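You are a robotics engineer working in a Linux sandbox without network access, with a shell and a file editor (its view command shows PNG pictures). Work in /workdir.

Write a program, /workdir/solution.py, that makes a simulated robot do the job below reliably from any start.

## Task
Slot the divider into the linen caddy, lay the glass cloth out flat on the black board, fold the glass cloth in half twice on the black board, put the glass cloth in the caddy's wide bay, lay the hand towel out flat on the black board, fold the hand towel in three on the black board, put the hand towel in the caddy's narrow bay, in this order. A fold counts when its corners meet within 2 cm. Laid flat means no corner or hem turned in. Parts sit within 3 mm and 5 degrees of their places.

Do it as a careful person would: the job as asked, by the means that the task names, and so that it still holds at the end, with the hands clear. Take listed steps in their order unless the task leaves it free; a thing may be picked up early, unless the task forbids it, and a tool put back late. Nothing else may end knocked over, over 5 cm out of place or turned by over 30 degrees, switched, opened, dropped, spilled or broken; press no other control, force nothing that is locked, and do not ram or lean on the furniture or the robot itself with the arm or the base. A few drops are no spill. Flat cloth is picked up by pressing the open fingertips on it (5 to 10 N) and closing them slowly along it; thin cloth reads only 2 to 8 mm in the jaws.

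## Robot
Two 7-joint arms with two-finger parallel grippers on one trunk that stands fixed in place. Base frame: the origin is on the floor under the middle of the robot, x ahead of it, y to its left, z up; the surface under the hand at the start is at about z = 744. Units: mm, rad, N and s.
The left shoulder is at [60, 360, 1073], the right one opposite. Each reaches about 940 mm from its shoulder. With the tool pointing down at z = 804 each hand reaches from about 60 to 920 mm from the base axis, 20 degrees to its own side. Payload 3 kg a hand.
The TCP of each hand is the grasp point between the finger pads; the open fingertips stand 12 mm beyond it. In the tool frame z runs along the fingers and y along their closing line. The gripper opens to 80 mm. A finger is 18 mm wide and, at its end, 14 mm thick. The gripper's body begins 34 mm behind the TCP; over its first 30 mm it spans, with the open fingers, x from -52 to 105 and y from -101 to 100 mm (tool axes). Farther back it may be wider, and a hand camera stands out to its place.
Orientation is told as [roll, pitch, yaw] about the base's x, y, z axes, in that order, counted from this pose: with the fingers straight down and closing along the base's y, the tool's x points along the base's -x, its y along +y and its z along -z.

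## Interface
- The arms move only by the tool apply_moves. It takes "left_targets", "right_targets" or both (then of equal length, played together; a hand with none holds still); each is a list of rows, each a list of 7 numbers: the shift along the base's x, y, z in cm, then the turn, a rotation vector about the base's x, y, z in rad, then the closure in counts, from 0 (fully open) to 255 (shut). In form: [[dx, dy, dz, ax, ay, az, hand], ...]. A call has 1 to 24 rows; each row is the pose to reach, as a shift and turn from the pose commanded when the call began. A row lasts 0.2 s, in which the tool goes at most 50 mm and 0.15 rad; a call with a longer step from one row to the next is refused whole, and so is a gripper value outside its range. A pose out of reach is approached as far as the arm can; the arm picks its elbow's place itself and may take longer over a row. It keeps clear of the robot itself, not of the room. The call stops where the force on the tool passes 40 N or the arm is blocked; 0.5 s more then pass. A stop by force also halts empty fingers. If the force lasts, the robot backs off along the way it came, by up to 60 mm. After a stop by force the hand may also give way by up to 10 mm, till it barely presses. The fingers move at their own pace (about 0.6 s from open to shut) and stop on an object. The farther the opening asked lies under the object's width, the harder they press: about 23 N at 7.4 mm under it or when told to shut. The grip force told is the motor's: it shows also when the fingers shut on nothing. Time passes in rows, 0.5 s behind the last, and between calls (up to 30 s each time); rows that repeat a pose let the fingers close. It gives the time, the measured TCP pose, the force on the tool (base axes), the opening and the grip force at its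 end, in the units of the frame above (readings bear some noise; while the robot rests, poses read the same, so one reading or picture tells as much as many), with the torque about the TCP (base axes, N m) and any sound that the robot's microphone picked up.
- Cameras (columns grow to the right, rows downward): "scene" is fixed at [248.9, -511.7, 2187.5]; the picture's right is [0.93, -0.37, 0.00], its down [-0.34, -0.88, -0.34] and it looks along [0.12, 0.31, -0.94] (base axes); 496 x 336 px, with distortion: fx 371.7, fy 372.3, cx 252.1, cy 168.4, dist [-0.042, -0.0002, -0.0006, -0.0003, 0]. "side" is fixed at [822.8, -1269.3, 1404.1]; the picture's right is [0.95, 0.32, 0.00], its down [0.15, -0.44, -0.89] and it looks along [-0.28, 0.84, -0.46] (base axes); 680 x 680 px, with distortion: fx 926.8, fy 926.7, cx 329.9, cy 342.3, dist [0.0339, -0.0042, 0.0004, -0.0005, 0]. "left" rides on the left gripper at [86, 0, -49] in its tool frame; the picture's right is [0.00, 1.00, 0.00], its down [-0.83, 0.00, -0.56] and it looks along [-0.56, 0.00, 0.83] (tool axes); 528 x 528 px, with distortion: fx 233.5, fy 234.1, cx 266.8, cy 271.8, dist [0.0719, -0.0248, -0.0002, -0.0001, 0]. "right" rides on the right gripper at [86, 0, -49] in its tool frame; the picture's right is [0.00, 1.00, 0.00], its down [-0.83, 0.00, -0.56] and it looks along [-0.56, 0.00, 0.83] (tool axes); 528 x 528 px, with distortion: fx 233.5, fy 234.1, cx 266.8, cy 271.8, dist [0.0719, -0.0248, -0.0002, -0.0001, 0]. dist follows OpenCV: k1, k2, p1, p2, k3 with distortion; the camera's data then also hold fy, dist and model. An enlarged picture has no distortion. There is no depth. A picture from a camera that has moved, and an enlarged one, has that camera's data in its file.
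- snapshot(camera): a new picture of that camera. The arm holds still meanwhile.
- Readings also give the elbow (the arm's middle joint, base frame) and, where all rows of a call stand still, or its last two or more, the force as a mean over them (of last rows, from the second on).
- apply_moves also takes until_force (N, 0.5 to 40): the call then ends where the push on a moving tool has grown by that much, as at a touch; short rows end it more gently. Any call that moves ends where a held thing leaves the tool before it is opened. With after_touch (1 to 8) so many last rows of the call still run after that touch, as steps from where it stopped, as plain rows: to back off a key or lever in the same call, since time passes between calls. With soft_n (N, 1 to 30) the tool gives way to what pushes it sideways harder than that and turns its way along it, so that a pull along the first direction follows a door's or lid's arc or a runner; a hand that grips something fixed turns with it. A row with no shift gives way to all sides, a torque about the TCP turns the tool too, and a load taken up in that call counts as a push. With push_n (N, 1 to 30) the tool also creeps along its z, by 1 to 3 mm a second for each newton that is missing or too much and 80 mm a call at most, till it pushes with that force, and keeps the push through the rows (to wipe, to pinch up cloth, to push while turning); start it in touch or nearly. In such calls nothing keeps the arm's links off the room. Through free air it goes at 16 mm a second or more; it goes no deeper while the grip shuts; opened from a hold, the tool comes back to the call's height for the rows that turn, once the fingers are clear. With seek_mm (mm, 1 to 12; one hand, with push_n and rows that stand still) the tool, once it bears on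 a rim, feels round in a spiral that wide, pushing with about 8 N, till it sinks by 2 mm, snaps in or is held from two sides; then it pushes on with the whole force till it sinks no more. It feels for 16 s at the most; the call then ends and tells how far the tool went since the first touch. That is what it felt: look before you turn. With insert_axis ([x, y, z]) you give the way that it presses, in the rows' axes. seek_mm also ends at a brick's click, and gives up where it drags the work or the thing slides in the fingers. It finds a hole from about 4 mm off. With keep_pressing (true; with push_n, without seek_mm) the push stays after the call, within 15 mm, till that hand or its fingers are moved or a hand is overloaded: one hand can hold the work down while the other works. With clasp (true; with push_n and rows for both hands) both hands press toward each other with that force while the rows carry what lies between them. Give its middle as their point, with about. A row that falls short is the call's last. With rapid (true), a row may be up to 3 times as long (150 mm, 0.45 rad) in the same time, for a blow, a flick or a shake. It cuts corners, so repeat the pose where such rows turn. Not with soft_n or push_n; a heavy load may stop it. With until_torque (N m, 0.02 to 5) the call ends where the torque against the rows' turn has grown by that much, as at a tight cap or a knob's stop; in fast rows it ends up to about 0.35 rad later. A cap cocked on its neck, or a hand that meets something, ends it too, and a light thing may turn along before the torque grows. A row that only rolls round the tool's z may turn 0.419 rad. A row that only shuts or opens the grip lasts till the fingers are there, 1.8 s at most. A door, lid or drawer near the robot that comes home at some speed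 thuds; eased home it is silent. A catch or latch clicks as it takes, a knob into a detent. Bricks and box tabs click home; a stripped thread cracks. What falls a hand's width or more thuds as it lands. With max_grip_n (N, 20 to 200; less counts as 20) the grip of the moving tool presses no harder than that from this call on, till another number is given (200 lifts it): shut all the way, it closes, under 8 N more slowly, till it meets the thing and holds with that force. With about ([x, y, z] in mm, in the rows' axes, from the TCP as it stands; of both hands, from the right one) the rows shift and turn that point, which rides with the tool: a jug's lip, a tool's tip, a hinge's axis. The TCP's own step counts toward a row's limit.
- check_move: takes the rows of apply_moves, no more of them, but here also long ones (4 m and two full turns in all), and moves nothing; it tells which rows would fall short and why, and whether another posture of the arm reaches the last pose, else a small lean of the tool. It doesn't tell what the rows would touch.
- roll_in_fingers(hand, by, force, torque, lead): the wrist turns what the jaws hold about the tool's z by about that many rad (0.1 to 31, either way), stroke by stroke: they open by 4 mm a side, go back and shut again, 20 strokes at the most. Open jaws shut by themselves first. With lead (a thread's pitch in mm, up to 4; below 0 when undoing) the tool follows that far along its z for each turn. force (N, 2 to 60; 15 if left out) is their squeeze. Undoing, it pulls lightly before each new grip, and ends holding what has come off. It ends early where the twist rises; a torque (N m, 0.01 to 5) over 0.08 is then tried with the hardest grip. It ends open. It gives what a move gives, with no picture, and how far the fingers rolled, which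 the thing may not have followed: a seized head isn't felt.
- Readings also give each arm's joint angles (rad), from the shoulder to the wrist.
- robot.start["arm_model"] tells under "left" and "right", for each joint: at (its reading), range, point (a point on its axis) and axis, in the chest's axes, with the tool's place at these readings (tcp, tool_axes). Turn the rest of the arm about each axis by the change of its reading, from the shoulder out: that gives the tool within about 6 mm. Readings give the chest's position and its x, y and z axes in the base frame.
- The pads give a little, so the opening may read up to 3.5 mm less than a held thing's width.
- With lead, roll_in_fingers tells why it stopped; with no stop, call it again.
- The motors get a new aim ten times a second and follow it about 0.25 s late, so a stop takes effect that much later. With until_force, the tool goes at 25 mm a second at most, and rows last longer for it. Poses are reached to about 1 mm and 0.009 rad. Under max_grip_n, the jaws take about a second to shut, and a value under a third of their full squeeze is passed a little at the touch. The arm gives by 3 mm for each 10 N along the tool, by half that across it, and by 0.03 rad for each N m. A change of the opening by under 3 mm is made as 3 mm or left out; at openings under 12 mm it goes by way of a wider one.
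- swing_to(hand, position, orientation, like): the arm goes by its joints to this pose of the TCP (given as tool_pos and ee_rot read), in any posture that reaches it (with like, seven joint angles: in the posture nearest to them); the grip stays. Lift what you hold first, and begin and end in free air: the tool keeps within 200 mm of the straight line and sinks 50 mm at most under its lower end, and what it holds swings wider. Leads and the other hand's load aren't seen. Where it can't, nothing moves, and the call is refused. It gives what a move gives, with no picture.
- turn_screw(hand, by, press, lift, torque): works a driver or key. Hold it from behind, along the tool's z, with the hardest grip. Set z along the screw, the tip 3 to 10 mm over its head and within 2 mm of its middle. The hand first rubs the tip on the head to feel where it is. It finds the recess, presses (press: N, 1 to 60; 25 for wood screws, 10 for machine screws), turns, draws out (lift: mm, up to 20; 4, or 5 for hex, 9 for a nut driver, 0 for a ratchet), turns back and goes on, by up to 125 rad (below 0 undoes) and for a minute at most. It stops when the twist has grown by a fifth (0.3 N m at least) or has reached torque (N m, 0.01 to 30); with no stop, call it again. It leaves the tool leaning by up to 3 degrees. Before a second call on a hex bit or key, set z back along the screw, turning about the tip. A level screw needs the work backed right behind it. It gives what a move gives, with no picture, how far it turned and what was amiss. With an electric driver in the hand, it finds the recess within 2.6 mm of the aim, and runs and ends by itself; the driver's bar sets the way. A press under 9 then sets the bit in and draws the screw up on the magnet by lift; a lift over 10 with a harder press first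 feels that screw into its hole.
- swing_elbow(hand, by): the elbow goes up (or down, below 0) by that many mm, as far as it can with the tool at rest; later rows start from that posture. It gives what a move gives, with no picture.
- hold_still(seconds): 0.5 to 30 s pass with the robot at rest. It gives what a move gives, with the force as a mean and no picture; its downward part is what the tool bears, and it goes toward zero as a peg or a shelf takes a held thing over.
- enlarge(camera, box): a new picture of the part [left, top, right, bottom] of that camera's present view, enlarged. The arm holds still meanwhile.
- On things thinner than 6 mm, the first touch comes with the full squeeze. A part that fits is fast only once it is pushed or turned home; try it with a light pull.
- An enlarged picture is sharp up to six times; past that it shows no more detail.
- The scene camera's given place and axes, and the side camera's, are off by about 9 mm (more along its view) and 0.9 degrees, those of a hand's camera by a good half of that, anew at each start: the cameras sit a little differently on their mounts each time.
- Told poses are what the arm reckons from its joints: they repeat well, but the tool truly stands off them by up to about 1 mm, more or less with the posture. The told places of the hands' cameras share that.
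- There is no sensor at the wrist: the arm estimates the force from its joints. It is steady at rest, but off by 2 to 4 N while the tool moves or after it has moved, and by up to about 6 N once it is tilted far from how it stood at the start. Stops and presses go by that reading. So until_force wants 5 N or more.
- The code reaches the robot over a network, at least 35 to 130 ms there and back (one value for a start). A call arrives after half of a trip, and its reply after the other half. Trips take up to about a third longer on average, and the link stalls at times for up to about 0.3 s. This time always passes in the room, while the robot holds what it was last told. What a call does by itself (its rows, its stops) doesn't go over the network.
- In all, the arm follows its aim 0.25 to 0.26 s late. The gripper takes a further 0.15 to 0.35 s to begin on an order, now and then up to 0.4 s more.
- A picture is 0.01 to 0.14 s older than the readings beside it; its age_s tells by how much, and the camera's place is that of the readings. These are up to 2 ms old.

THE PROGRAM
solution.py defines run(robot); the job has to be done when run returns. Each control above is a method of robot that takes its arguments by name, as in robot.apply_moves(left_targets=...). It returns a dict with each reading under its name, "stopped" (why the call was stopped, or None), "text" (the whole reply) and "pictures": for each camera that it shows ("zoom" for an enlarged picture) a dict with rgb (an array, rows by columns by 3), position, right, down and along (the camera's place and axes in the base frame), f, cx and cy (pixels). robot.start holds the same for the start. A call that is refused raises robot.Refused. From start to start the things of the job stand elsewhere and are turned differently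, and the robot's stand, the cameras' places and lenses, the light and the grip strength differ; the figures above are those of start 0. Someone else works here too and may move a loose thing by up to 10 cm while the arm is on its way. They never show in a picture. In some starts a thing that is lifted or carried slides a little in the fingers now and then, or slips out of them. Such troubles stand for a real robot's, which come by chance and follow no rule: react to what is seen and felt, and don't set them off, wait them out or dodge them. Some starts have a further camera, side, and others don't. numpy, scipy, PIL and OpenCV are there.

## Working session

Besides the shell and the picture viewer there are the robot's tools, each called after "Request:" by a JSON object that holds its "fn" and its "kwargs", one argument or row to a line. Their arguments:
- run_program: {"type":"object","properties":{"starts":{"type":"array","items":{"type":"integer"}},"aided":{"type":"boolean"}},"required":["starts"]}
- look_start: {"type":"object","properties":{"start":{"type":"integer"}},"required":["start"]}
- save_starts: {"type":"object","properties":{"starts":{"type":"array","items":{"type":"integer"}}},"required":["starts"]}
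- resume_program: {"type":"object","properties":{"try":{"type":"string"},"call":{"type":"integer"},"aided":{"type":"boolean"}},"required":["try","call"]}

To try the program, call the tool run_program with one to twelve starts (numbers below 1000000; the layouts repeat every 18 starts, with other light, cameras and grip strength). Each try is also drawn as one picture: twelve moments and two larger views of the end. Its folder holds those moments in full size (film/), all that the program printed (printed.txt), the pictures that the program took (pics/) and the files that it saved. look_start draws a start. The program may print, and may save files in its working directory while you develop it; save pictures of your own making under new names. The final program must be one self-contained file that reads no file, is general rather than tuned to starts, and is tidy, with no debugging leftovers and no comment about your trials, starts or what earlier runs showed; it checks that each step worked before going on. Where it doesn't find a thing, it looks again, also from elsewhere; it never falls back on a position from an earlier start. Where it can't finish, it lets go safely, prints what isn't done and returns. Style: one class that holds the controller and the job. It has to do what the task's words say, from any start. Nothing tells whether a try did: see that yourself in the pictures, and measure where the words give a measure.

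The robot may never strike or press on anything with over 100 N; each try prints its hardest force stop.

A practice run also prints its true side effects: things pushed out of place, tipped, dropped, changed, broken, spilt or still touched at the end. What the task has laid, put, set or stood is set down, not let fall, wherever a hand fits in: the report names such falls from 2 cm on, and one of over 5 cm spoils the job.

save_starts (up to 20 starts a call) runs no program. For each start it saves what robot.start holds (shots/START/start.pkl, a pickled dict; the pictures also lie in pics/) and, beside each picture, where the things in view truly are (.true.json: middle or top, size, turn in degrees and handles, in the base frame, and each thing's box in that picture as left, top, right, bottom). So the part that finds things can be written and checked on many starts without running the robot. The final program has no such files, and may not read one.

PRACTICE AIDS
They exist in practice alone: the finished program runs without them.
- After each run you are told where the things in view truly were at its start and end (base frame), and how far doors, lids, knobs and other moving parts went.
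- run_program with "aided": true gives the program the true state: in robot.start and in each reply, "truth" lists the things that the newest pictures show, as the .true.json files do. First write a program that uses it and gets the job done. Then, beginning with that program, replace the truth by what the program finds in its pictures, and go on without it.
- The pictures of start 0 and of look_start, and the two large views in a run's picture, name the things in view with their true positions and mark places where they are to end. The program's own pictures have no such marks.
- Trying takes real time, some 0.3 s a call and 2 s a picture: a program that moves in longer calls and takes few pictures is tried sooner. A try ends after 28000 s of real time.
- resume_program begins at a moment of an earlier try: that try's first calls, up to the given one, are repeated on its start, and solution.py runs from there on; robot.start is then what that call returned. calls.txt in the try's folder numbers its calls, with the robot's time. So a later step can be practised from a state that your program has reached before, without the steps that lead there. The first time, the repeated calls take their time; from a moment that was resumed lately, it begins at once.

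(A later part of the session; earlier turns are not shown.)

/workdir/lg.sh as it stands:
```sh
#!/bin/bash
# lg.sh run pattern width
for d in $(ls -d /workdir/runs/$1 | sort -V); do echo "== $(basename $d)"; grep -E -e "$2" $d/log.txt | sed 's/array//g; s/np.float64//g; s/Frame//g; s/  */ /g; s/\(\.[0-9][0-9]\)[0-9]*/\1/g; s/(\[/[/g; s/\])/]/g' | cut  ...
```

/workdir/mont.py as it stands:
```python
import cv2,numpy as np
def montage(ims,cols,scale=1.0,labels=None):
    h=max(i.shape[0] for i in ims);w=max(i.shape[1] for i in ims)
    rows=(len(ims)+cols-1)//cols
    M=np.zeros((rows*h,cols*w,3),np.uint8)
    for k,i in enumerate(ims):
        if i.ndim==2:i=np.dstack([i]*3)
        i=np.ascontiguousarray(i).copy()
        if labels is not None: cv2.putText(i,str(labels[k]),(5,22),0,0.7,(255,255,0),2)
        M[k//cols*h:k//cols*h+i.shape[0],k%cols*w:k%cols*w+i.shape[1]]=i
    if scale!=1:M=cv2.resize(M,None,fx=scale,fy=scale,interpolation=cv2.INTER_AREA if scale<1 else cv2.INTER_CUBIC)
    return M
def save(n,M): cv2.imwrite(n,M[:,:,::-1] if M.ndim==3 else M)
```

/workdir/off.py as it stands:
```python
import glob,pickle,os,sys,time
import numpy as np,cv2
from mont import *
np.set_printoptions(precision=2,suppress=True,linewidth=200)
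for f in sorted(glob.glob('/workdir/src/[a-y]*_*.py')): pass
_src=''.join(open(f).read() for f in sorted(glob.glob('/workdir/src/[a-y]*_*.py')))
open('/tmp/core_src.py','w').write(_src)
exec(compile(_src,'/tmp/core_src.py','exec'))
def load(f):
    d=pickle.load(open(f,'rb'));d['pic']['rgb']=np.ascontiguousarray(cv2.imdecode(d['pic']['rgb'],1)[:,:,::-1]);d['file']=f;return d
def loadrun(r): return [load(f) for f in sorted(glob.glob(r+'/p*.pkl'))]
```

Request:
{"fn": "run_program", "kwargs": {
  "starts": [0,1,2,3,4,5,6,8,10,14,15,16],
  "aided": true
}}

```text
start 0: the program ran to its end; ended at 291 s after 160 calls; force stops 0; side effects: none; picture: runs/012_start0/film.png
truly, at the start (base frame, mm): divider middle [645.0, -396.0, 766.0], turned 7.0 degrees; glass cloth middle [469.0, 423.0, 774.0], its own corners [[475.0, 414.0, 741.0], [467.0, 313.0, 750.0], [530.0, 410.0, 741.0], [394.0, 489.0, 741.0]], 13% lying open; black board top [525.0, 28.0, 744.0], turned -90.0 degrees; caddy's wide bay top [430.0, -486.0, 746.0], turned -90.0 degrees; hand towel middle [700.0, 366.0, 762.0], its own corners [[729.0, 361.0, 743.0], [747.0, 269.0, 770.0], [781.0, 346.0, 762.0], [716.0, 499.0, 747.0]], 31% lying open; caddy's narrow bay top [430.0, -301.0, 746.0], turned -90.0 degrees; linen caddy middle [430.0, -405.0, 767.0], turned -90.0 degrees
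truly, at the end (base frame, mm): divider middle [430.0, -382.0, 772.0], turned -90.0 degrees; glass cloth middle [471.0, 227.0, 752.0], its own corners [[467.0, 210.0, 745.0], [456.0, 468.0, 754.0], [492.0, 83.0, 752.0], [485.0, 50.0, 745.0]], 38% lying open; black board top [525.0, 28.0, 744.0], turned -90.0 degrees; caddy's wide bay top [430.0, -485.0, 746.0], turned -90.0 degrees; hand towel middle [706.0, 365.0, 759.0], its own corners [[734.0, 362.0, 743.0], [818.0, 270.0, 743.0], [793.0, 362.0, 759.0], [716.0, 500.0, 747.0]], 37% lying open; caddy's narrow bay top [430.0, -300.0, 746.0], turned -90.0 degrees

start 1: the program ran to its end; ended at 290 s after 158 calls; force stops 0; side effects: none; picture: runs/012_start1/film.png
truly, at the start (base frame, mm): divider middle [819.0, -449.0, 766.0], turned -4.0 degrees; glass cloth middle [584.0, 359.0, 769.0], its own corners [[599.0, 344.0, 741.0], [591.0, 248.0, 748.0], [627.0, 354.0, 741.0], [517.0, 497.0, 741.0]], 17% lying open; black board top [675.0, -22.0, 744.0], turned -90.0 degrees; caddy's wide bay top [580.0, -536.0, 746.0], turned -90.0 degrees; hand towel middle [802.0, 304.0, 761.0], its own corners [[829.0, 296.0, 743.0], [851.0, 204.0, 771.0], [877.0, 267.0, 758.0], [822.0, 449.0, 749.0]], 32% lying open; caddy's narrow bay top [580.0, -351.0, 746.0], turned -90.0 degrees; linen caddy middle [580.0, -455.0, 767.0], turned -90.0 degrees
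truly, at the end (base frame, mm): divider middle [580.0, -425.0, 772.0], turned -90.0 degrees; glass cloth middle [542.0, 163.0, 753.0], its own corners [[514.0, -86.0, 758.0], [576.0, 118.0, 745.0], [516.0, 414.0, 741.0], [561.0, 163.0, 755.0]], 43% lying open; black board top [675.0, -22.0, 744.0], turned -90.0 degrees; caddy's wide bay top [580.0, -529.0, 746.0], turned -90.0 degrees; hand towel middle [743.0, 71.0, 755.0], its own corners [[655.0, 159.0, 747.0], [890.0, 137.0, 747.0], [698.0, 159.0, 754.0], [591.0, -25.0, 757.0]], 44% lying open; caddy's narrow bay top [580.0, -344.0, 746.0], turned -90.0 degrees; linen caddy middle [580.0, -448.0, 767.0], turned -90.0 degrees

start 2: the program ran to its end; ended at 186 s after 119 calls; force stops 7, the hardest at 42 N; side effects: none; picture: runs/012_start2/film.png
truly, at the start (base frame, mm): divider middle [679.0, -410.0, 766.0], turned 25.0 degrees; glass cloth middle [446.0, 412.0, 773.0], its own corners [[464.0, 391.0, 746.0], [438.0, 306.0, 741.0], [524.0, 419.0, 741.0], [400.0, 519.0, 741.0]], 14% lying open; black board top [525.0, 28.0, 744.0], turned -90.0 degrees; caddy's wide bay top [430.0, -486.0, 746.0], turned -90.0 degrees; hand towel middle [697.0, 413.0, 762.0], its own corners [[724.0, 406.0, 743.0], [745.0, 325.0, 776.0], [770.0, 378.0, 763.0], [723.0, 533.0, 746.0]], 29% lying open; caddy's narrow bay top [430.0, -301.0, 746.0], turned -90.0 degrees
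truly, at the end (base frame, mm): divider middle [480.0, -480.0, 780.0], turned -179.0 degrees; glass cloth middle [446.0, 412.0, 773.0], its own corners [[464.0, 391.0, 746.0], [438.0, 306.0, 741.0], [524.0, 419.0, 741.0], [400.0, 519.0, 741.0]], 14% lying open; black board top [525.0, 28.0, 744.0], turned -90.0 degrees; caddy's wide bay top [435.0, -551.0, 746.0], turned -89.0 degrees; hand towel middle [697.0, 413.0, 762.0], its own corners [[724.0, 406.0, 743.0], [745.0, 325.0, 776.0], [770.0, 378.0, 763.0], [723.0, 533.0, 746.0]], 29% lying open; caddy's narrow bay top [434.0, -366.0, 746.0], turned -89.0 degrees; linen caddy middle [435.0, -470.0, 767.0], turned -89.0 degrees

start 3: the program ran to its end; ended at 266 s after 140 calls; force stops 3, the hardest at 40 N; side effects: none; picture: runs/012_start3/film.png
truly, at the start (base frame, mm): divider middle [766.0, -662.0, 766.0], turned 17.0 degrees; glass cloth middle [536.0, 72.0, 767.0], its own corners [[537.0, 55.0, 741.0], [525.0, -35.0, 741.0], [593.0, 70.0, 741.0], [522.0, 232.0, 741.0]], 22% lying open; black board top [625.0, -272.0, 744.0], turned -90.0 degrees; caddy's wide bay top [530.0, -786.0, 746.0], turned -90.0 degrees; hand towel middle [787.0, 94.0, 760.0], its own corners [[818.0, 95.0, 743.0], [868.0, 21.0, 772.0], [872.0, 62.0, 761.0], [744.0, 236.0, 749.0]], 31% lying open; caddy's narrow bay top [530.0, -601.0, 746.0], turned -90.0 degrees; linen caddy middle [530.0, -705.0, 767.0], turned -90.0 degrees
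truly, at the end (base frame, mm): divider middle [532.0, -680.0, 772.0], turned 90.0 degrees; glass cloth middle [666.0, -237.0, 752.0], its own corners [[722.0, 11.0, 753.0], [631.0, -166.0, 745.0], [701.0, -485.0, 753.0], [486.0, -323.0, 745.0]], 46% lying open; black board top [625.0, -272.0, 744.0], turned -90.0 degrees; caddy's wide bay top [531.0, -784.0, 746.0], turned -90.0 degrees; hand towel middle [787.0, 94.0, 760.0], its own corners [[818.0, 95.0, 743.0], [868.0, 21.0, 772.0], [872.0, 62.0, 761.0], [744.0, 236.0, 749.0]], 31% lying open; caddy's narrow bay top [531.0, -599.0, 746.0], turned -90.0 degrees; linen caddy middle [531.0, -703.0, 767.0], turned -90.0 degrees

start 4: the program ran to its end; ended at 284 s after 154 calls; force stops 0; side effects: none; picture: runs/012_start4/film.png
truly, at the start (base frame, mm): divider middle [677.0, -632.0, 766.0], turned -24.0 degrees; glass cloth middle [413.0, 121.0, 767.0], its own corners [[418.0, 93.0, 745.0], [396.0, 17.0, 745.0], [463.0, 130.0, 741.0], [436.0, 281.0, 741.0]], 20% lying open; black board top [525.0, -222.0, 744.0], turned -90.0 degrees; caddy's wide bay top [430.0, -736.0, 746.0], turned -90.0 degrees; hand towel middle [635.0, 142.0, 761.0], its own corners [[659.0, 127.0, 743.0], [646.0, 34.0, 772.0], [691.0, 70.0, 756.0], [705.0, 257.0, 749.0]], 30% lying open; caddy's narrow bay top [430.0, -551.0, 746.0], turned -90.0 degrees; linen caddy middle [430.0, -655.0, 767.0], turned -90.0 degrees
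truly, at the end (base frame, mm): divider middle [431.0, -630.0, 772.0], turned -90.0 degrees; glass cloth middle [599.0, -102.0, 748.0], its own corners [[521.0, 159.0, 757.0], [394.0, -70.0, 745.0], [716.0, -329.0, 751.0], [638.0, -233.0, 759.0]], 67% lying open; black board top [525.0, -222.0, 744.0], turned -90.0 degrees; caddy's wide bay top [429.0, -735.0, 746.0], turned -90.0 degrees; hand towel middle [636.0, 142.0, 761.0], its own corners [[659.0, 127.0, 743.0], [645.0, 34.0, 772.0], [691.0, 70.0, 756.0], [705.0, 257.0, 749.0]], 30% lying open; caddy's narrow bay top [430.0, -550.0, 746.0], turned -90.0 degrees

start 5: the program ran to its end; ended at 151 s after 106 calls; force stops 8, the hardest at 40 N; side effects: none; picture: runs/012_start5/film.png
truly, at the start (base frame, mm): divider middle [681.0, -437.0, 766.0], turned 3.0 degrees; glass cloth middle [505.0, 351.0, 768.0], its own corners [[517.0, 324.0, 745.0], [472.0, 247.0, 745.0], [569.0, 341.0, 741.0], [565.0, 497.0, 743.0]], 15% lying open; black board top [575.0, -22.0, 744.0], turned -90.0 degrees; caddy's wide bay top [480.0, -536.0, 746.0], turned -90.0 degrees; hand towel middle [737.0, 348.0, 757.0], its own corners [[763.0, 327.0, 743.0], [731.0, 230.0, 763.0], [806.0, 263.0, 750.0], [816.0, 477.0, 748.0]], 37% lying open; caddy's narrow bay top [480.0, -351.0, 746.0], turned -90.0 degrees; linen caddy middle [480.0, -455.0, 767.0], turned -90.0 degrees
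truly, at the end (base frame, mm): divider middle [511.0, -399.0, 779.0], turned -180.0 degrees; glass cloth middle [505.0, 351.0, 768.0], its own corners [[517.0, 324.0, 745.0], [472.0, 247.0, 745.0], [569.0, 341.0, 741.0], [565.0, 497.0, 743.0]], 15% lying open; black board top [575.0, -22.0, 744.0], turned -90.0 degrees; caddy's wide bay top [485.0, -546.0, 746.0], turned -90.0 degrees; hand towel middle [737.0, 348.0, 757.0], its own corners [[763.0, 327.0, 743.0], [731.0, 230.0, 763.0], [806.0, 263.0, 750.0], [816.0, 477.0, 748.0]], 37% lying open; caddy's narrow bay top [485.0, -361.0, 746.0], turned -90.0 degrees; linen caddy middle [485.0, -465.0, 767.0], turned -90.0 degrees

start 6: the program ran to its end; ended at 279 s after 162 calls; force stops 1, the hardest at 40 N; side effects: none; picture: runs/012_start6/film.png
truly, at the start (base frame, mm): divider middle [829.0, -372.0, 766.0], turned 25.0 degrees; glass cloth middle [477.0, 387.0, 768.0], its own corners [[490.0, 366.0, 741.0], [478.0, 276.0, 747.0], [532.0, 379.0, 741.0], [437.0, 478.0, 778.0]], 15% lying open; black board top [625.0, 28.0, 744.0], turned -90.0 degrees; caddy's wide bay top [530.0, -486.0, 746.0], turned -90.0 degrees; hand towel middle [790.0, 422.0, 760.0], its own corners [[817.0, 403.0, 743.0], [775.0, 311.0, 765.0], [831.0, 356.0, 760.0], [867.0, 541.0, 749.0]], 31% lying open; caddy's narrow bay top [530.0, -301.0, 746.0], turned -90.0 degrees; linen caddy middle [530.0, -405.0, 767.0], turned -90.0 degrees
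truly, at the end (base frame, mm): divider middle [529.0, -380.0, 772.0], turned -90.0 degrees; glass cloth middle [586.0, 162.0, 755.0], its own corners [[448.0, 379.0, 750.0], [590.0, 152.0, 745.0], [712.0, 94.0, 751.0], [624.0, 47.0, 745.0]], 32% lying open; black board top [625.0, 28.0, 744.0], turned -90.0 degrees; caddy's wide bay top [528.0, -485.0, 746.0], turned -90.0 degrees; hand towel middle [790.0, 422.0, 760.0], its own corners [[817.0, 403.0, 743.0], [775.0, 311.0, 765.0], [831.0, 356.0, 760.0], [867.0, 541.0, 749.0]], 31% lying open; caddy's narrow bay top [529.0, -300.0, 746.0], turned -90.0 degrees; linen caddy middle [528.0, -404.0, 767.0], turned -90.0 degrees

start 8: the program ran to its end; ended at 163 s after 110 calls; force stops 7, the hardest at 47 N; side effects: none; picture: runs/012_start8/film.png
truly, at the start (base frame, mm): divider middle [725.0, -734.0, 766.0], turned -3.0 degrees; glass cloth middle [487.0, 71.0, 767.0], its own corners [[503.0, 39.0, 741.0], [466.0, -34.0, 741.0], [548.0, 44.0, 741.0], [466.0, 146.0, 741.0]], 13% lying open; black board top [575.0, -322.0, 744.0], turned -90.0 degrees; caddy's wide bay top [480.0, -836.0, 746.0], turned -90.0 degrees; hand towel middle [747.0, 57.0, 762.0], its own corners [[773.0, 48.0, 743.0], [792.0, -41.0, 771.0], [820.0, 15.0, 763.0], [746.0, 189.0, 745.0]], 27% lying open; caddy's narrow bay top [480.0, -651.0, 746.0], turned -90.0 degrees; linen caddy middle [480.0, -755.0, 767.0], turned -90.0 degrees
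truly, at the end (base frame, mm): divider middle [502.0, -725.0, 778.0], turned 0.0 degrees; glass cloth middle [487.0, 71.0, 767.0], its own corners [[503.0, 39.0, 741.0], [466.0, -34.0, 741.0], [548.0, 44.0, 741.0], [466.0, 146.0, 741.0]], 13% lying open; black board top [575.0, -322.0, 744.0], turned -90.0 degrees; caddy's wide bay top [481.0, -836.0, 746.0], turned -90.0 degrees; hand towel middle [747.0, 57.0, 762.0], its own corners [[773.0, 48.0, 743.0], [792.0, -41.0, 771.0], [820.0, 15.0, 763.0], [746.0, 189.0, 745.0]], 27% lying open; caddy's narrow bay top [481.0, -651.0, 746.0], turned -90.0 degrees; linen caddy middle [481.0, -755.0, 767.0], turned -90.0 degrees

start 10: the program ran to its end; ended at 284 s after 158 calls; force stops 1, the hardest at 40 N; side effects: none; picture: runs/012_start10/film.png
truly, at the start (base frame, mm): divider middle [689.0, -471.0, 766.0], turned 0.0 degrees; glass cloth middle [434.0, 329.0, 771.0], its own corners [[458.0, 302.0, 741.0], [445.0, 220.0, 763.0], [493.0, 317.0, 741.0], [393.0, 435.0, 741.0]], 13% lying open; black board top [525.0, -72.0, 744.0], turned -90.0 degrees; caddy's wide bay top [430.0, -586.0, 746.0], turned -90.0 degrees; hand towel middle [696.0, 296.0, 757.0], its own corners [[728.0, 293.0, 743.0], [760.0, 194.0, 759.0], [804.0, 276.0, 756.0], [662.0, 448.0, 748.0]], 36% lying open; caddy's narrow bay top [430.0, -401.0, 746.0], turned -90.0 degrees; linen caddy middle [430.0, -505.0, 767.0], turned -90.0 degrees
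truly, at the end (base frame, mm): divider middle [433.0, -481.0, 772.0], turned -90.0 degrees; glass cloth middle [603.0, -54.0, 751.0], its own corners [[613.0, -330.0, 749.0], [461.0, -99.0, 745.0], [758.0, 168.0, 742.0], [490.0, 52.0, 772.0]], 54% lying open; black board top [525.0, -72.0, 744.0], turned -90.0 degrees; caddy's wide bay top [432.0, -585.0, 746.0], turned -90.0 degrees; hand towel middle [696.0, 296.0, 757.0], its own corners [[728.0, 293.0, 743.0], [760.0, 194.0, 759.0], [804.0, 276.0, 756.0], [662.0, 448.0, 748.0]], 36% lying open; caddy's narrow bay top [432.0, -400.0, 746.0], turned -90.0 degrees; linen caddy middle [432.0, -504.0, 767.0], turned -90.0 degrees

start 14: the program ran to its end; ended at 279 s after 145 calls; force stops 2, the hardest at 40 N; side effects: none; picture: runs/012_start14/film.png
truly, at the start (base frame, mm): divider middle [633.0, -755.0, 766.0], turned -12.0 degrees; glass cloth middle [349.0, 2.0, 770.0], its own corners [[364.0, -18.0, 741.0], [325.0, -104.0, 746.0], [396.0, -36.0, 748.0], [324.0, 135.0, 741.0]], 14% lying open; black board top [525.0, -372.0, 744.0], turned -90.0 degrees; caddy's wide bay top [430.0, -886.0, 746.0], turned -90.0 degrees; hand towel middle [681.0, 52.0, 761.0], its own corners [[706.0, 40.0, 743.0], [715.0, -52.0, 774.0], [757.0, 6.0, 755.0], [732.0, 156.0, 743.0]], 29% lying open; caddy's narrow bay top [430.0, -701.0, 746.0], turned -90.0 degrees; linen caddy middle [430.0, -805.0, 767.0], turned -90.0 degrees
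truly, at the end (base frame, mm): divider middle [432.0, -783.0, 772.0], turned -90.0 degrees; glass cloth middle [590.0, -337.0, 752.0], its own corners [[479.0, -109.0, 741.0], [566.0, -288.0, 747.0], [767.0, -534.0, 760.0], [595.0, -314.0, 745.0]], 47% lying open; black board top [525.0, -372.0, 744.0], turned -90.0 degrees; caddy's wide bay top [431.0, -886.0, 746.0], turned -90.0 degrees; hand towel middle [681.0, 52.0, 761.0], its own corners [[706.0, 40.0, 743.0], [715.0, -52.0, 774.0], [757.0, 6.0, 755.0], [732.0, 156.0, 743.0]], 29% lying open; caddy's narrow bay top [432.0, -701.0, 746.0], turned -90.0 degrees; linen caddy middle [431.0, -805.0, 767.0], turned -90.0 degrees

start 15: the program ran to its end; ended at 302 s after 148 calls; force stops 0; side effects: none; picture: runs/012_start15/film.png
truly, at the start (base frame, mm): divider middle [805.0, -633.0, 766.0], turned -20.0 degrees; glass cloth middle [531.0, 175.0, 768.0], its own corners [[546.0, 149.0, 741.0], [544.0, 69.0, 761.0], [598.0, 175.0, 741.0], [450.0, 274.0, 741.0]], 14% lying open; black board top [625.0, -222.0, 744.0], turned -90.0 degrees; caddy's wide bay top [530.0, -736.0, 746.0], turned -90.0 degrees; hand towel middle [808.0, 131.0, 761.0], its own corners [[830.0, 114.0, 743.0], [801.0, 19.0, 768.0], [858.0, 46.0, 752.0], [887.0, 229.0, 749.0]], 30% lying open; caddy's narrow bay top [530.0, -551.0, 746.0], turned -90.0 degrees
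truly, at the end (base frame, mm): divider middle [531.0, -632.0, 772.0], turned -90.0 degrees; glass cloth middle [615.0, -208.0, 746.0], its own corners [[441.0, -402.0, 748.0], [378.0, -96.0, 758.0], [746.0, -33.0, 754.0], [832.0, -303.0, 786.0]], 91% lying open; black board top [625.0, -222.0, 744.0], turned -90.0 degrees; caddy's wide bay top [530.0, -736.0, 746.0], turned -90.0 degrees; hand towel middle [808.0, 130.0, 761.0], its own corners [[830.0, 114.0, 743.0], [801.0, 19.0, 768.0], [858.0, 46.0, 752.0], [887.0, 229.0, 749.0]], 30% lying open; caddy's narrow bay top [530.0, -551.0, 746.0], turned -90.0 degrees; linen caddy middle [530.0, -655.0, 767.0], turned -90.0 degrees

start 16: the program ran to its end; ended at 289 s after 154 calls; force stops 4, the hardest at 40 N; side effects: none; picture: runs/012_start16/film.png
truly, at the start (base frame, mm): divider middle [708.0, -669.0, 766.0], turned -3.0 degrees; glass cloth middle [409.0, 72.0, 764.0], its own corners [[424.0, 48.0, 741.0], [439.0, -32.0, 768.0], [468.0, 49.0, 741.0], [388.0, 166.0, 741.0]], 14% lying open; black board top [525.0, -272.0, 744.0], turned -90.0 degrees; caddy's wide bay top [430.0, -786.0, 746.0], turned -90.0 degrees; hand towel middle [669.0, 137.0, 760.0], its own corners [[690.0, 123.0, 743.0], [689.0, 28.0, 772.0], [748.0, 72.0, 748.0], [715.0, 274.0, 749.0]], 32% lying open; caddy's narrow bay top [430.0, -601.0, 746.0], turned -90.0 degrees
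truly, at the end (base frame, mm): divider middle [430.0, -681.0, 772.0], turned -90.0 degrees; glass cloth middle [545.0, -286.0, 747.0], its own corners [[721.0, -393.0, 759.0], [633.0, -114.0, 751.0], [293.0, -206.0, 745.0], [412.0, -494.0, 750.0]], 85% lying open; black board top [525.0, -272.0, 744.0], turned -90.0 degrees; caddy's wide bay top [429.0, -785.0, 746.0], turned -90.0 degrees; hand towel middle [669.0, 137.0, 760.0], its own corners [[690.0, 123.0, 743.0], [689.0, 28.0, 772.0], [748.0, 72.0, 748.0], [715.0, 274.0, 749.0]], 32% lying open; caddy's narrow bay top [430.0, -600.0, 746.0], turned -90.0 degrees
```

```bash
cd /workdir; ./lg.sh '012*' 'STOPPED|lowered|pressed [0-9]|Error|Trouble|END' 130
```

```text
== 012_start0
[31 49|95] lowered [ 429.4 -382.5 785.3] [-2.3 0. 6.9]
[37 61|113] pressed 797.7 [ 0.1 -1.2 8.1] [-0. 23.]
 raise Trouble("the %s would not lie flat" % cloth.name)
<run_path>.Trouble: the glass cloth would not lie flat
[160 291|1303] END
== 012_start1
[31 46|87] lowered [ 581. -430.6 783.9] [ 0.1 -0.8 2.1]
[37 56|100] pressed 797.8 [-4. 1.4 9.1] [-0. 29.]
[42 62|109] STOPPED stopped in row 3 (right hand): the held thing left the tool; the commanded pose is now the measured one
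[47 71|125] pressed 797.9 [-1.3 -0.2 8.1] [-0. 28.]
[105 184|731] STOPPED stopped in row 3 (right hand): the force on the tool changed by as much as was asked; the commanded pose now
 raise Trouble("the %s would not lie flat" % cloth.name)
<run_path>.Trouble: the glass cloth would not lie flat
[158 290|1383] END
== 012_start2
[35 54|102] lowered [ 431.6 -381.5 785.5] [-1.7 -1.1 6.4]
[41 65|117] pressed 798.1 [-2.1 -0.4 9.2] [-0. 30.]
[54 90|154] pressed 785.6 [ 0.1 -0.4 -0.5] [ 0. -144.]
[57 93|158] STOPPED stopped in row 3 (right hand): the force on the tool passed its limit at 40 N (the readings are from after the
[64 105|178] pressed 786.8 [ 1. -1. 0.7] [ -0. -144.]
[67 109|184] STOPPED stopped in row 3 (right hand): the force on the tool passed its limit at 40 N (the readings are from after th
[74 120|201] pressed 782.6 [-0.2 -1.9 0.2] [ -0. -144.]
[77 123|206] STOPPED stopped in row 3 (right hand): the force on the tool passed its limit at 40 N (the readings are from after th
[84 134|224] pressed 785.9 [ 1.1 -1.5 1.1] [ -0. -144.]
[87 137|228] STOPPED stopped in row 3 (right hand): the force on the tool passed its limit at 40 N (the readings are from after th
[94 149|246] pressed 786.5 [ 1. -0.4 -0.1] [ 0. -144.]
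[97 153|250] STOPPED stopped in row 3 (right hand): the force on the tool passed its limit at 42 N (the readings are from after th
[104 165|269] pressed 785.6 [ 1.1 -1.3 1. ] [ 0. -144.]
[107 168|273] STOPPED stopped in row 3 (right hand): the force on the tool passed its limit at 40 N (the readings are from after t
[114 180|290] pressed 786.8 [0. 0.1 1. ] [ 0. -144.]
[117 183|294] STOPPED stopped in row 3 (right hand): the force on the tool passed its limit at 40 N (the readings are from after t
 raise Trouble("the divider would not go into its slot")
<run_path>.Trouble: the divider would not go into its slot
[119 186|299] END
== 012_start3
[33 52|91] lowered [ 531.3 -680.1 784.3] [-4.4 2.5 6.5]
[39 63|109] pressed 798.1 [-6. 1.7 10.3] [ 0. 24.5]
[92 163|554] STOPPED stopped in row 2 (right hand): the force on the tool passed its limit at 40 N (the readings are from after th
[117 220|831] STOPPED stopped in row 4 (right hand): the force on the tool passed its limit at 40 N (the readings are from after t
[130 240|925] STOPPED stopped in row 4 (right hand): the force on the tool passed its limit at 40 N (the readings are from after t
 raise Trouble("the %s would not lie flat" % cloth.name)
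<run_path>.Trouble: the glass cloth would not lie flat
[140 266|1149] END
== 012_start4
[35 48|90] lowered [ 428.7 -630.2 785.1] [0.2 1.4 5.8]
[41 59|106] pressed 798.0 [-1.4 1.4 8.9] [-0. 24.5]
[148 274|1237] STOPPED stopped in row 8 (right hand): the force on the tool changed by as much as was asked; the commanded pose no
 raise Trouble("the %s would not lie flat" % cloth.name)
<run_path>.Trouble: the glass cloth would not lie flat
[154 284|1328] END
== 012_start5
[26 37|70] STOPPED stopped in row 13 (right hand): the held thing left the tool; the commanded pose is now the measured one
[31 46|83] pressed 782.5 [ 3.1 0. -0.2] [ -0. -144.]
[34 50|87] STOPPED stopped in row 3 (right hand): the force on the tool passed its limit at 40 N (the readings are from after the 
[41 62|103] pressed 788.4 [ 0.8 -0.2 0.7] [-0. 54.5]
[44 66|107] STOPPED stopped in row 3 (right hand): the force on the tool passed its limit at 40 N (the readings are from after the
[51 76|121] pressed 789.3 [ 1.6 -1.6 1.8] [-0. 57.5]
[54 79|128] STOPPED stopped in row 3 (right hand): the force on the tool passed its limit at 40 N (the readings are from after the
[61 90|144] pressed 786.9 [0.9 0.2 0.7] [ 0. 58.]
[64 93|148] STOPPED stopped in row 3 (right hand): the force on the tool passed its limit at 40 N (the readings are from after the
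[71 103|164] pressed 789.9 [ 1.7 -0.9 0.8] [ 0. 58.]
[74 107|168] STOPPED stopped in row 3 (right hand): the force on the tool passed its limit at 40 N (the readings are from after th
[81 118|185] pressed 789.7 [ 1.1 -1.1 1.1] [ 0. 58.5]
[84 121|189] STOPPED stopped in row 3 (right hand): the force on the tool passed its limit at 40 N (the readings are from after th
[91 132|205] pressed 787.2 [-1.4 -0.1 0.5] [ 0. 58.5]
[94 136|208] STOPPED stopped in row 3 (right hand): the force on the tool passed its limit at 40 N (the readings are from after th
[101 146|222] pressed 790.9 [ 2.6 -1.3 1.3] [ 0. 59.]
[104 149|227] STOPPED stopped in row 3 (right hand): the force on the tool passed its limit at 40 N (the readings are from after t
 raise Trouble("the divider would not go into its slot")
<run_path>.Trouble: the divider would not go into its slot
[106 151|230] END
== 012_start6
[33 50|92] lowered [ 529.7 -380.2 784.6] [-3.7 0.7 7.7]
[39 60|108] pressed 798.2 [-2.8 1.1 9.1] [ 0. 24.5]
[64 101|340] STOPPED stopped in row 2 (right hand): the force on the tool passed its limit at 40 N (the readings are from after th
[68 111|457] STOPPED stopped in row 9 (left hand): the force on the tool changed by as much as was asked; the commanded pose now l
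 raise Trouble("the %s would not lie flat" % cloth.name)
<run_path>.Trouble: the glass cloth would not lie flat
[162 279|1280] END
== 012_start8
[35 59|92] pressed 787.6 [-0.3 0.4 1.1] [ 0. 49.]
[38 62|98] STOPPED stopped in row 3 (right hand): the force on the tool passed its limit at 47 N (the readings are from after the 
[45 73|113] pressed 790.6 [-0.6 0. 1.8] [ 0. 46.5]
[48 77|117] STOPPED stopped in row 3 (right hand): the force on the tool passed its limit at 40 N (the readings are from after the
[55 88|133] pressed 788.1 [-1.3 0.7 0.7] [ 0. 45.5]
[58 91|138] STOPPED stopped in row 3 (right hand): the force on the tool passed its limit at 40 N (the readings are from after the
[65 101|152] pressed 791.4 [-0.1 1.2 0.8] [ 0. 44.5]
[68 104|156] STOPPED stopped in row 3 (right hand): the force on the tool passed its limit at 40 N (the readings are from after th
[75 115|173] pressed 790.3 [0.2 0.6 0.4] [ 0. 44.5]
[85 130|197] pressed 787.8 [0.2 1. 1.1] [-0. 41.5]
[88 133|201] STOPPED stopped in row 3 (right hand): the force on the tool passed its limit at 40 N (the readings are from after th
[95 144|219] pressed 790.3 [-0.4 0.2 1.7] [ 0. 41.]
[98 147|224] STOPPED stopped in row 3 (right hand): the force on the tool passed its limit at 40 N (the readings are from after th
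[105 157|240] pressed 784.8 [-1.5 -0.1 1.4] [ 0. 40.]
[108 161|244] STOPPED stopped in row 3 (right hand): the force on the tool passed its limit at 42 N (the readings are from after t
 raise Trouble("the divider would not go into its slot")
<run_path>.Trouble: the divider would not go into its slot
[110 163|248] END
== 012_start10
[33 53|95] lowered [ 432.5 -481. 784.5] [-0.6 0. 3.9]
[39 64|111] pressed 798.0 [-2.3 -0.2 8.5] [ 0. 25.]
[68 117|445] STOPPED stopped in row 7 (left hand): the force on the tool changed by as much as was asked; the commanded pose now l
[121 213|824] STOPPED stopped in row 4 (left hand): the force on the tool passed its limit at 40 N (the readings are from after th
 raise Trouble("the %s would not lie flat" % cloth.name)
<run_path>.Trouble: the glass cloth would not lie flat
[158 284|1270] END
== 012_start14
[31 47|92] lowered [ 431.9 -782.8 784.9] [-2. 3.1 4.9]
[37 58|108] pressed 798.1 [-2.6 3.8 10. ] [ 0. 24.5]
[79 141|501] STOPPED stopped in row 4 (right hand): the force on the tool passed its limit at 40 N (the readings are from after th
[139 268|1060] STOPPED stopped in row 3 (right hand): the force on the tool passed its limit at 40 N (the readings are from after 
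 raise Trouble("the %s would not lie flat" % cloth.name)
<run_path>.Trouble: the glass cloth would not lie flat
[145 279|1129] END
== 012_start15
[33 50|93] lowered [ 531.2 -631.8 784. ] [-3.3 0.5 5.7]
[39 60|109] pressed 799.3 [-3.4 0.9 8.9] [-0. 26.5]
 raise Trouble("the %s would not lie flat" % cloth.name)
<run_path>.Trouble: the glass cloth would not lie flat
[148 302|1314] END
== 012_start16
[35 51|96] lowered [ 429.8 -681.5 785.5] [-2.8 0.5 7.3]
[41 62|113] pressed 798.4 [-1. 1.1 10. ] [ 0. 23.]
[64 104|312] STOPPED stopped in row 5 (right hand): the force on the tool passed its limit at 40 N (the readings are from after th
[68 115|426] STOPPED stopped in row 11 (right hand): the force on the tool changed by as much as was asked; the commanded pose now
[129 237|1037] STOPPED stopped in row 2 (right hand): the force on the tool passed its limit at 40 N (the readings are from after 
[143 269|1184] STOPPED stopped in row 1 (right hand): the force on the tool passed its limit at 40 N (the readings are from after 
[144 271|1202] STOPPED stopped in row 5 (right hand): the force on the tool passed its limit at 40 N (the readings are from after 
 raise Trouble("the %s would not lie flat" % cloth.name)
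<run_path>.Trouble: the glass cloth would not lie flat
[154 289|1316] END
```

```bash
cd /workdir && cat ov.py; python3 ov.py 7 250 012_start0 012_start3 012_start4 012_start6 012_start10
```

```text
from off import *
# ov.py out run [tags] : plan-view overlays of each look
def overlay(run,dfile,size=420,reach=300):
    d=pickle.load(open(dfile,'rb'));n=d['n']
    fs=[f for f in sorted(glob.glob(run+'/p*.pkl')) if int(f[-8:-4])<=n]
    p=load(fs[-1]);cam=p['cam'];v=View(p['pic'],p['extra']['mount'].get(cam))
    mid=Frame.around(d['outline']).middle if d.get('outline') is not None else d['middle']
    step=2*reach/size
    pl=Plan(v,mid,reach,BOARD_Z+2,step)
    im=np.ascontiguousarray((pl.rgb*pl.seen[...,None])[::-1,::-1].astype(np.uint8))
    N=im.shape[0]
    P=lambda xy:(int(round(N-1-(xy[1]-pl.origin[1])/step)),int(round(N-1-(xy[0]-pl.origin[0])/step)))
    if d.get('outline') is not None:
        for q in d['outline'][::3]: cv2.circle(im,P(q),0,(0,255,0),-1)
    for at,inw,tr,*_ in d.get('tips',[]):
        cv2.line(im,P(at),P(at+20*inw),(255,255,0),1);cv2.putText(im,'%.1f'%tr,P(at-12*inw),0,.4,(255,255,0),1)
    if d.get('truth'):
        for i,c in enumerate(d['truth']['own_corners']):
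            q=v.on_level(v.pixels(np.array(c[:2]),c[2]),BOARD_Z+2)
            cv2.circle(im,P(q),4,(255,0,255),1);cv2.putText(im,'ABCD'[i],P(q+(4,-4)),0,.45,(255,0,255),1)
    for f in glob.glob(run+'/d%04d_*.pkl'%n):
        e=pickle.load(open(f,'rb'))
        for h,ps in (e.get('nips') or {}).items():
            c=ps[1]*ps[2]/2
            cv2.line(im,P(ps[0][:2]-c),P(ps[0][:2]+c),(0,255,255) if h=='left' else (255,128,0),2)
    return im
if __name__=='__main__':
    ims=[];lab=[]
    for run in sys.argv[3:]:
        for f in sorted(glob.glob(run+'/d*_look.pkl')):
            ims.append(overlay(run,f,int(sys.argv[2])));lab.append(run.split('start')[-1]+':'+f[-13:-9].lstrip('0'))
    save('view/a.png',montage(ims,int(sys.argv[1]),1,lab))Traceback (most recent call last):
  File "/workdir/ov.py", line 32, in <module>
    save('view/a.png',montage(ims,int(sys.argv[1]),1,lab))
                      ~~~~~~~^^^^^^^^^^^^^^^^^^^^^^^^^^^^
  File "/workdir/mont.py", line 3, in montage
    h=max(i.shape[0] for i in ims);w=max(i.shape[1] for i in ims)
ValueError: max() iterable argument is empty
```

View /workdir/view/a.png

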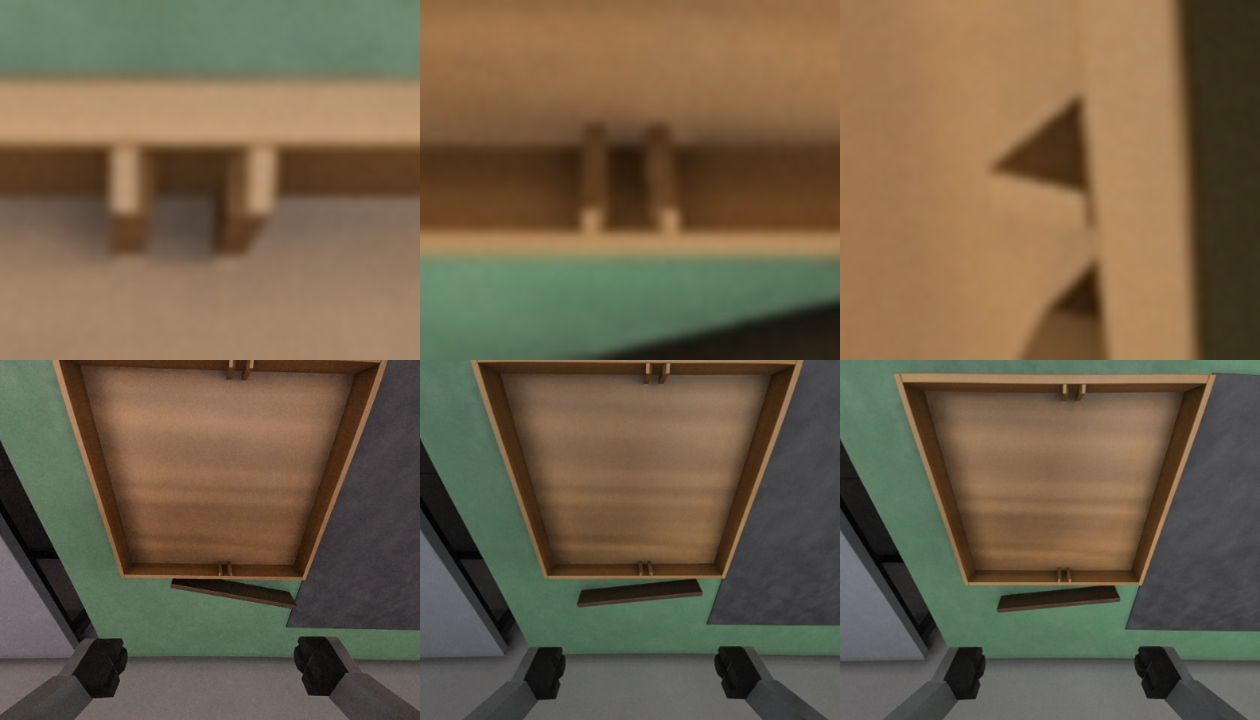

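```bash
cd /workdir && sed -i "s|    for run in sys.argv\[3:\]:|    for run in ['runs/%s_start%s'%(sys.argv[3],k) for k in sys.argv[4:]]:|" ov.py && python3 ov.py 7 270 012 0 3 4 6 10
```

```text
(no output)
```

View /workdir/view/a.png

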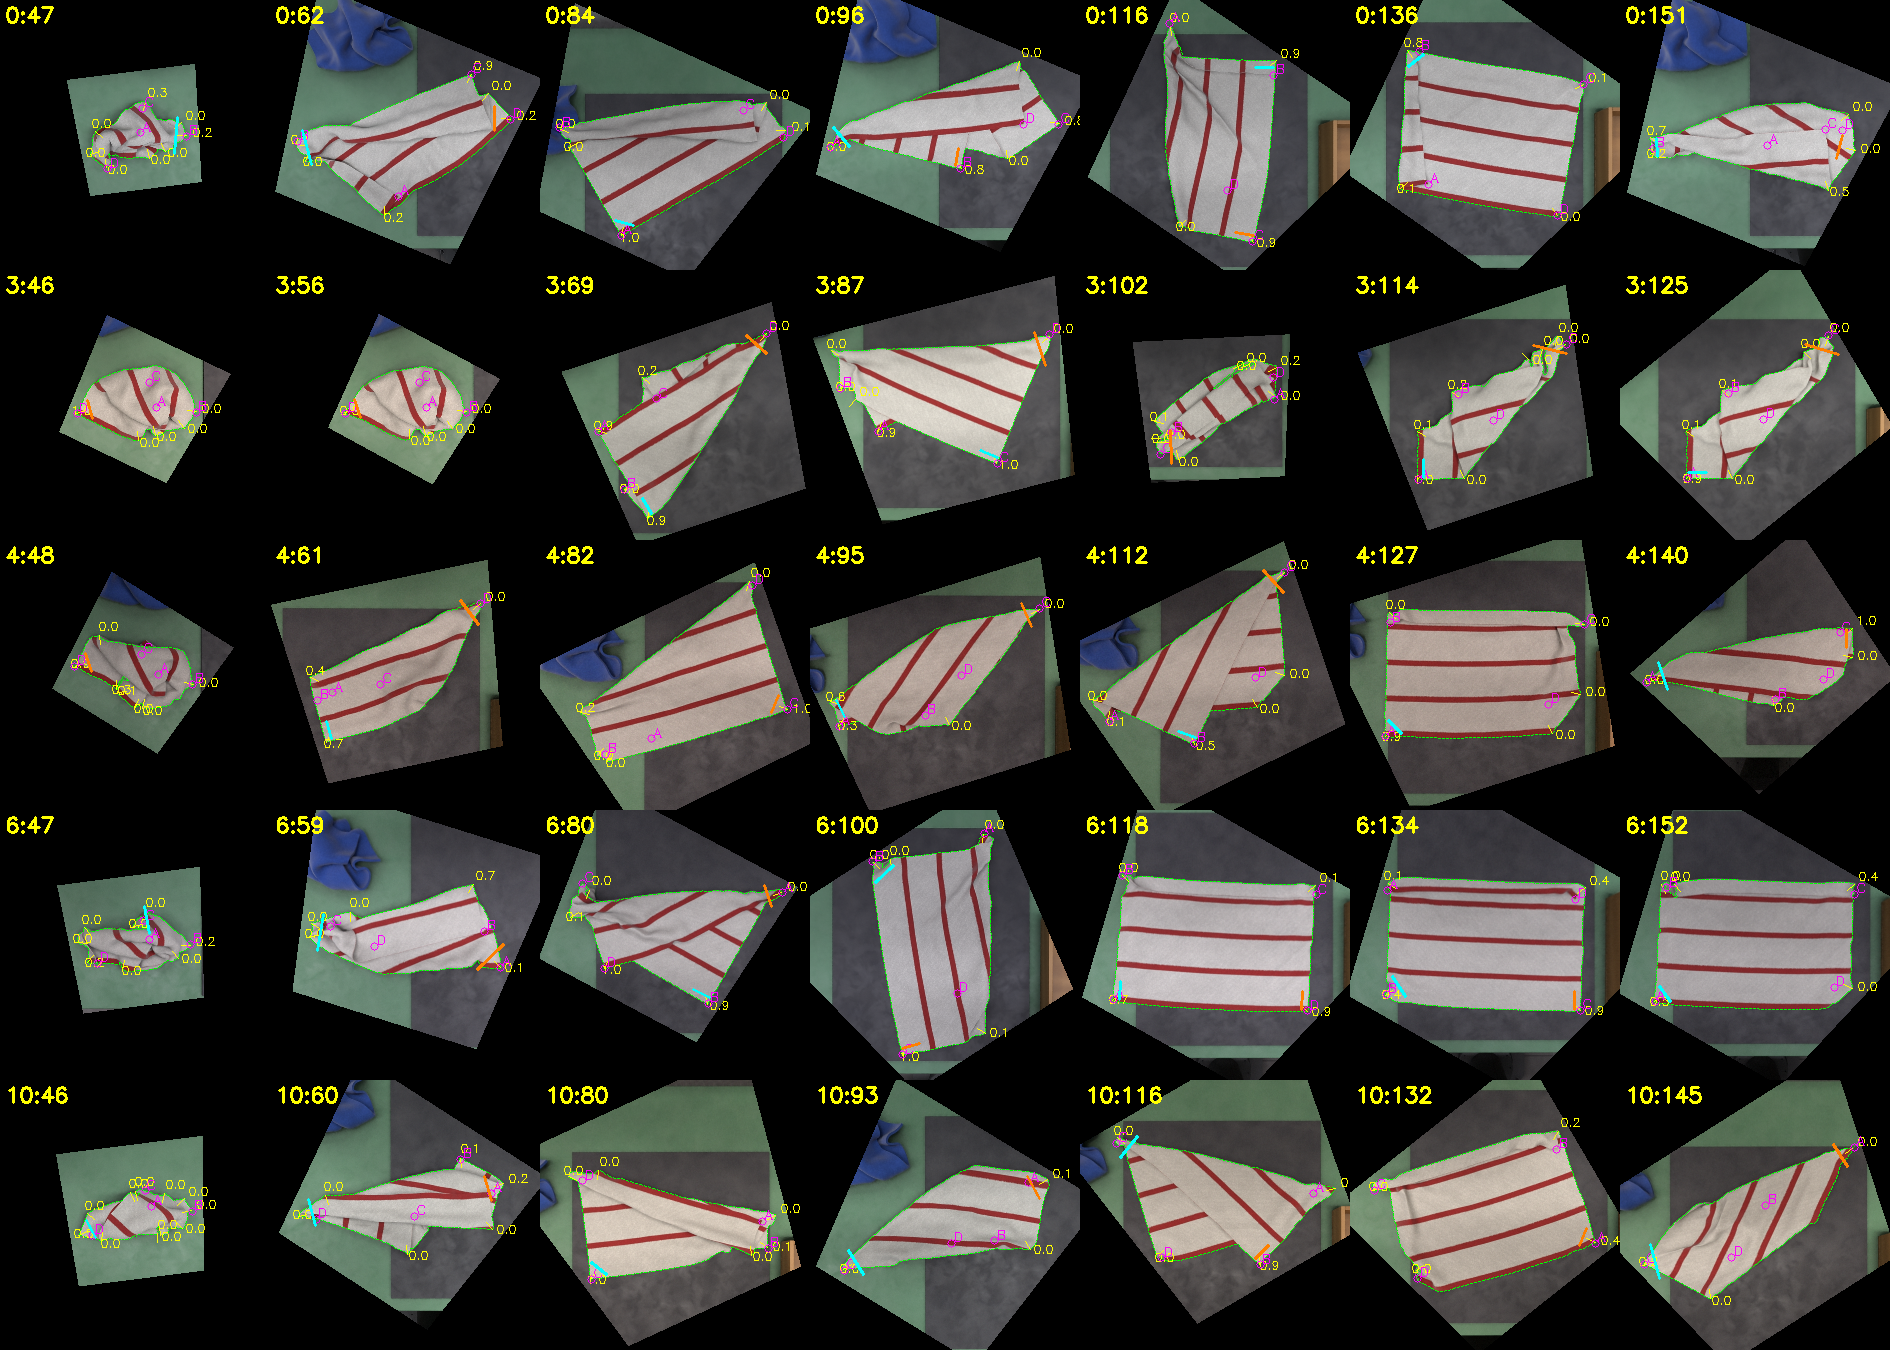

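```bash
cd /workdir && cat > ta.py <<'E'
from off import *
ims=[];lab=[]
for r,n in((6,118),(6,134),(6,152),(10,132),(4,127),(0,136)):
    fs=[f for f in sorted(glob.glob('runs/012_start%d/p*.pkl'%r)) if int(f[-8:-4])<=n]
    im=load(fs[-1])['pic']['rgb'];print(im.shape);ims.append(cv2.resize(im,None,fx=600/max(im.shape),fy=600/max(im.shape),interpolation=cv2.INTER_AREA));lab.append('%d:%d'%(r,n))
save('view/a.png',montage(ims,3,1,lab))
E
python3 ta.py; ./lg.sh 012_start6 '^\[1[1-5][0-9] ' 230 | head -40
```

```text
(528, 528, 3)
(528, 528, 3)
(528, 528, 3)
(528, 528, 3)
(528, 528, 3)
(528, 528, 3)
== 012_start6
[110 182|689] DBG shaken {} [[473, 263, 791], [431, 260, 1056], [454, -146, 1054], [467, -137, 786]] 0.15
[111 182|692] lay (middle=[603.8, 53.8], yaw=(0.00), size=[302., 422.]) [True, True, True, True]
[117 191|771] untwist right -111.17 [-0.04, -0.57, -0.63, 2.49, -0.35, 1.14, -0.44]
[118 194|775] untwisted [-0.79, -0.45, 0.03, 2.51, 0.02, 1.08, -0.76]
[118 194|775] flat? [-19.2 -5.7 -23. 13.7] -22.82 4.14 14.08 0.95 50.77
[118 194|775] DBG look {} [[467, 300, 742], [732, 267, 773], [697, -148, 755], [442, -135, 745]] 0.88
[118 194|775] option 0.14 [[ 440.2, -134.5], [465.5, 299.4]] 422.0 0.17
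[118 194|775] DBG pair {'worth': (0.14)} [[467, 300, 742], [732, 267, 773], [697, -148, 755], [442, -135, 745]] 0.88
[122 201|800] pressed [('left', False, (2.20), 0.7, (5.9)), ('right', False, (2.63), 2.3, (6.9))]
[125 211|868] pinched [('left', [487.4, 283.2, 753.9], 2.8, 7.4, (8.3)), ('right', [ 465.2, -121.1, 758.5], 2.3, 10.9, (9.4))]
[127 214|898] DBG taut {} [[452, 268, 1052], [463, 271, 802], [467, -160, 773], [442, -142, 1035]] 0.09
[128 214|901] lay (middle=[603.8, 53.8], yaw=(0.00), size=[302., 422.]) [True, True, True, True]
[134 223|954] flat? [-19.5 16.1 -35.4 2.4] 12.12 6.20 9.70 0.95 26.82
[134 223|954] DBG look {} [[693, 264, 761], [466, 275, 743], [431, -159, 745], [677, -147, 747]] 0.89
[134 223|955] option 0.13 [[ 430.2, -158.2], [464.3, 275. ]] 422.0 0.48
[134 223|955] DBG pair {'worth': (0.12)} [[693, 264, 761], [466, 275, 743], [431, -159, 745], [677, -147, 747]] 0.89
[138 230|981] pressed [('left', False, (1.80), 1.0, (8.7)), ('right', False, (2.43), 2.2, (8.1))]
[141 235|1011] pinched [('left', [484.7, 230.9, 758.1], 3.9, 6.2, (5.4)), ('right', [ 455.1, -144.9, 758.3], 2.8, 6.8, (7.7))]
[143 238|1039] DBG taut {} [[425, 278, 793], [450, 247, 1081], [454, -148, 1053], [476, -145, 799]] 0.12
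[145 240|1056] DBG shaken {} [[440, 277, 790], [451, 247, 1081], [453, -148, 1053], [494, -146, 807]] 0.14
[146 240|1058] lay (middle=[603.8, 53.8], yaw=(0.00), size=[302., 422.]) [True, True, True, True]
[152 250|1112] flat? [-58. -6.2 -27.5 18.7] -33.56 6.50 34.04 0.93 41.31
[152 250|1112] DBG look {} [[458, 290, 741], [699, 250, 779], [695, -151, 754], [490, -110, 745]] 0.87
[152 250|1112] DBG single {'worth': (1.64)} [[458, 290, 741], [699, 250, 779], [695, -151, 754], [490, -110, 745]] 0.87
[156 258|1131] pressed [('left', False, (2.0), 0.5, (7.1))]
[157 265|1168] pinched [('left', [476.4, 266.7, 756.7], 2.3, 10.5, (4.0))]
```

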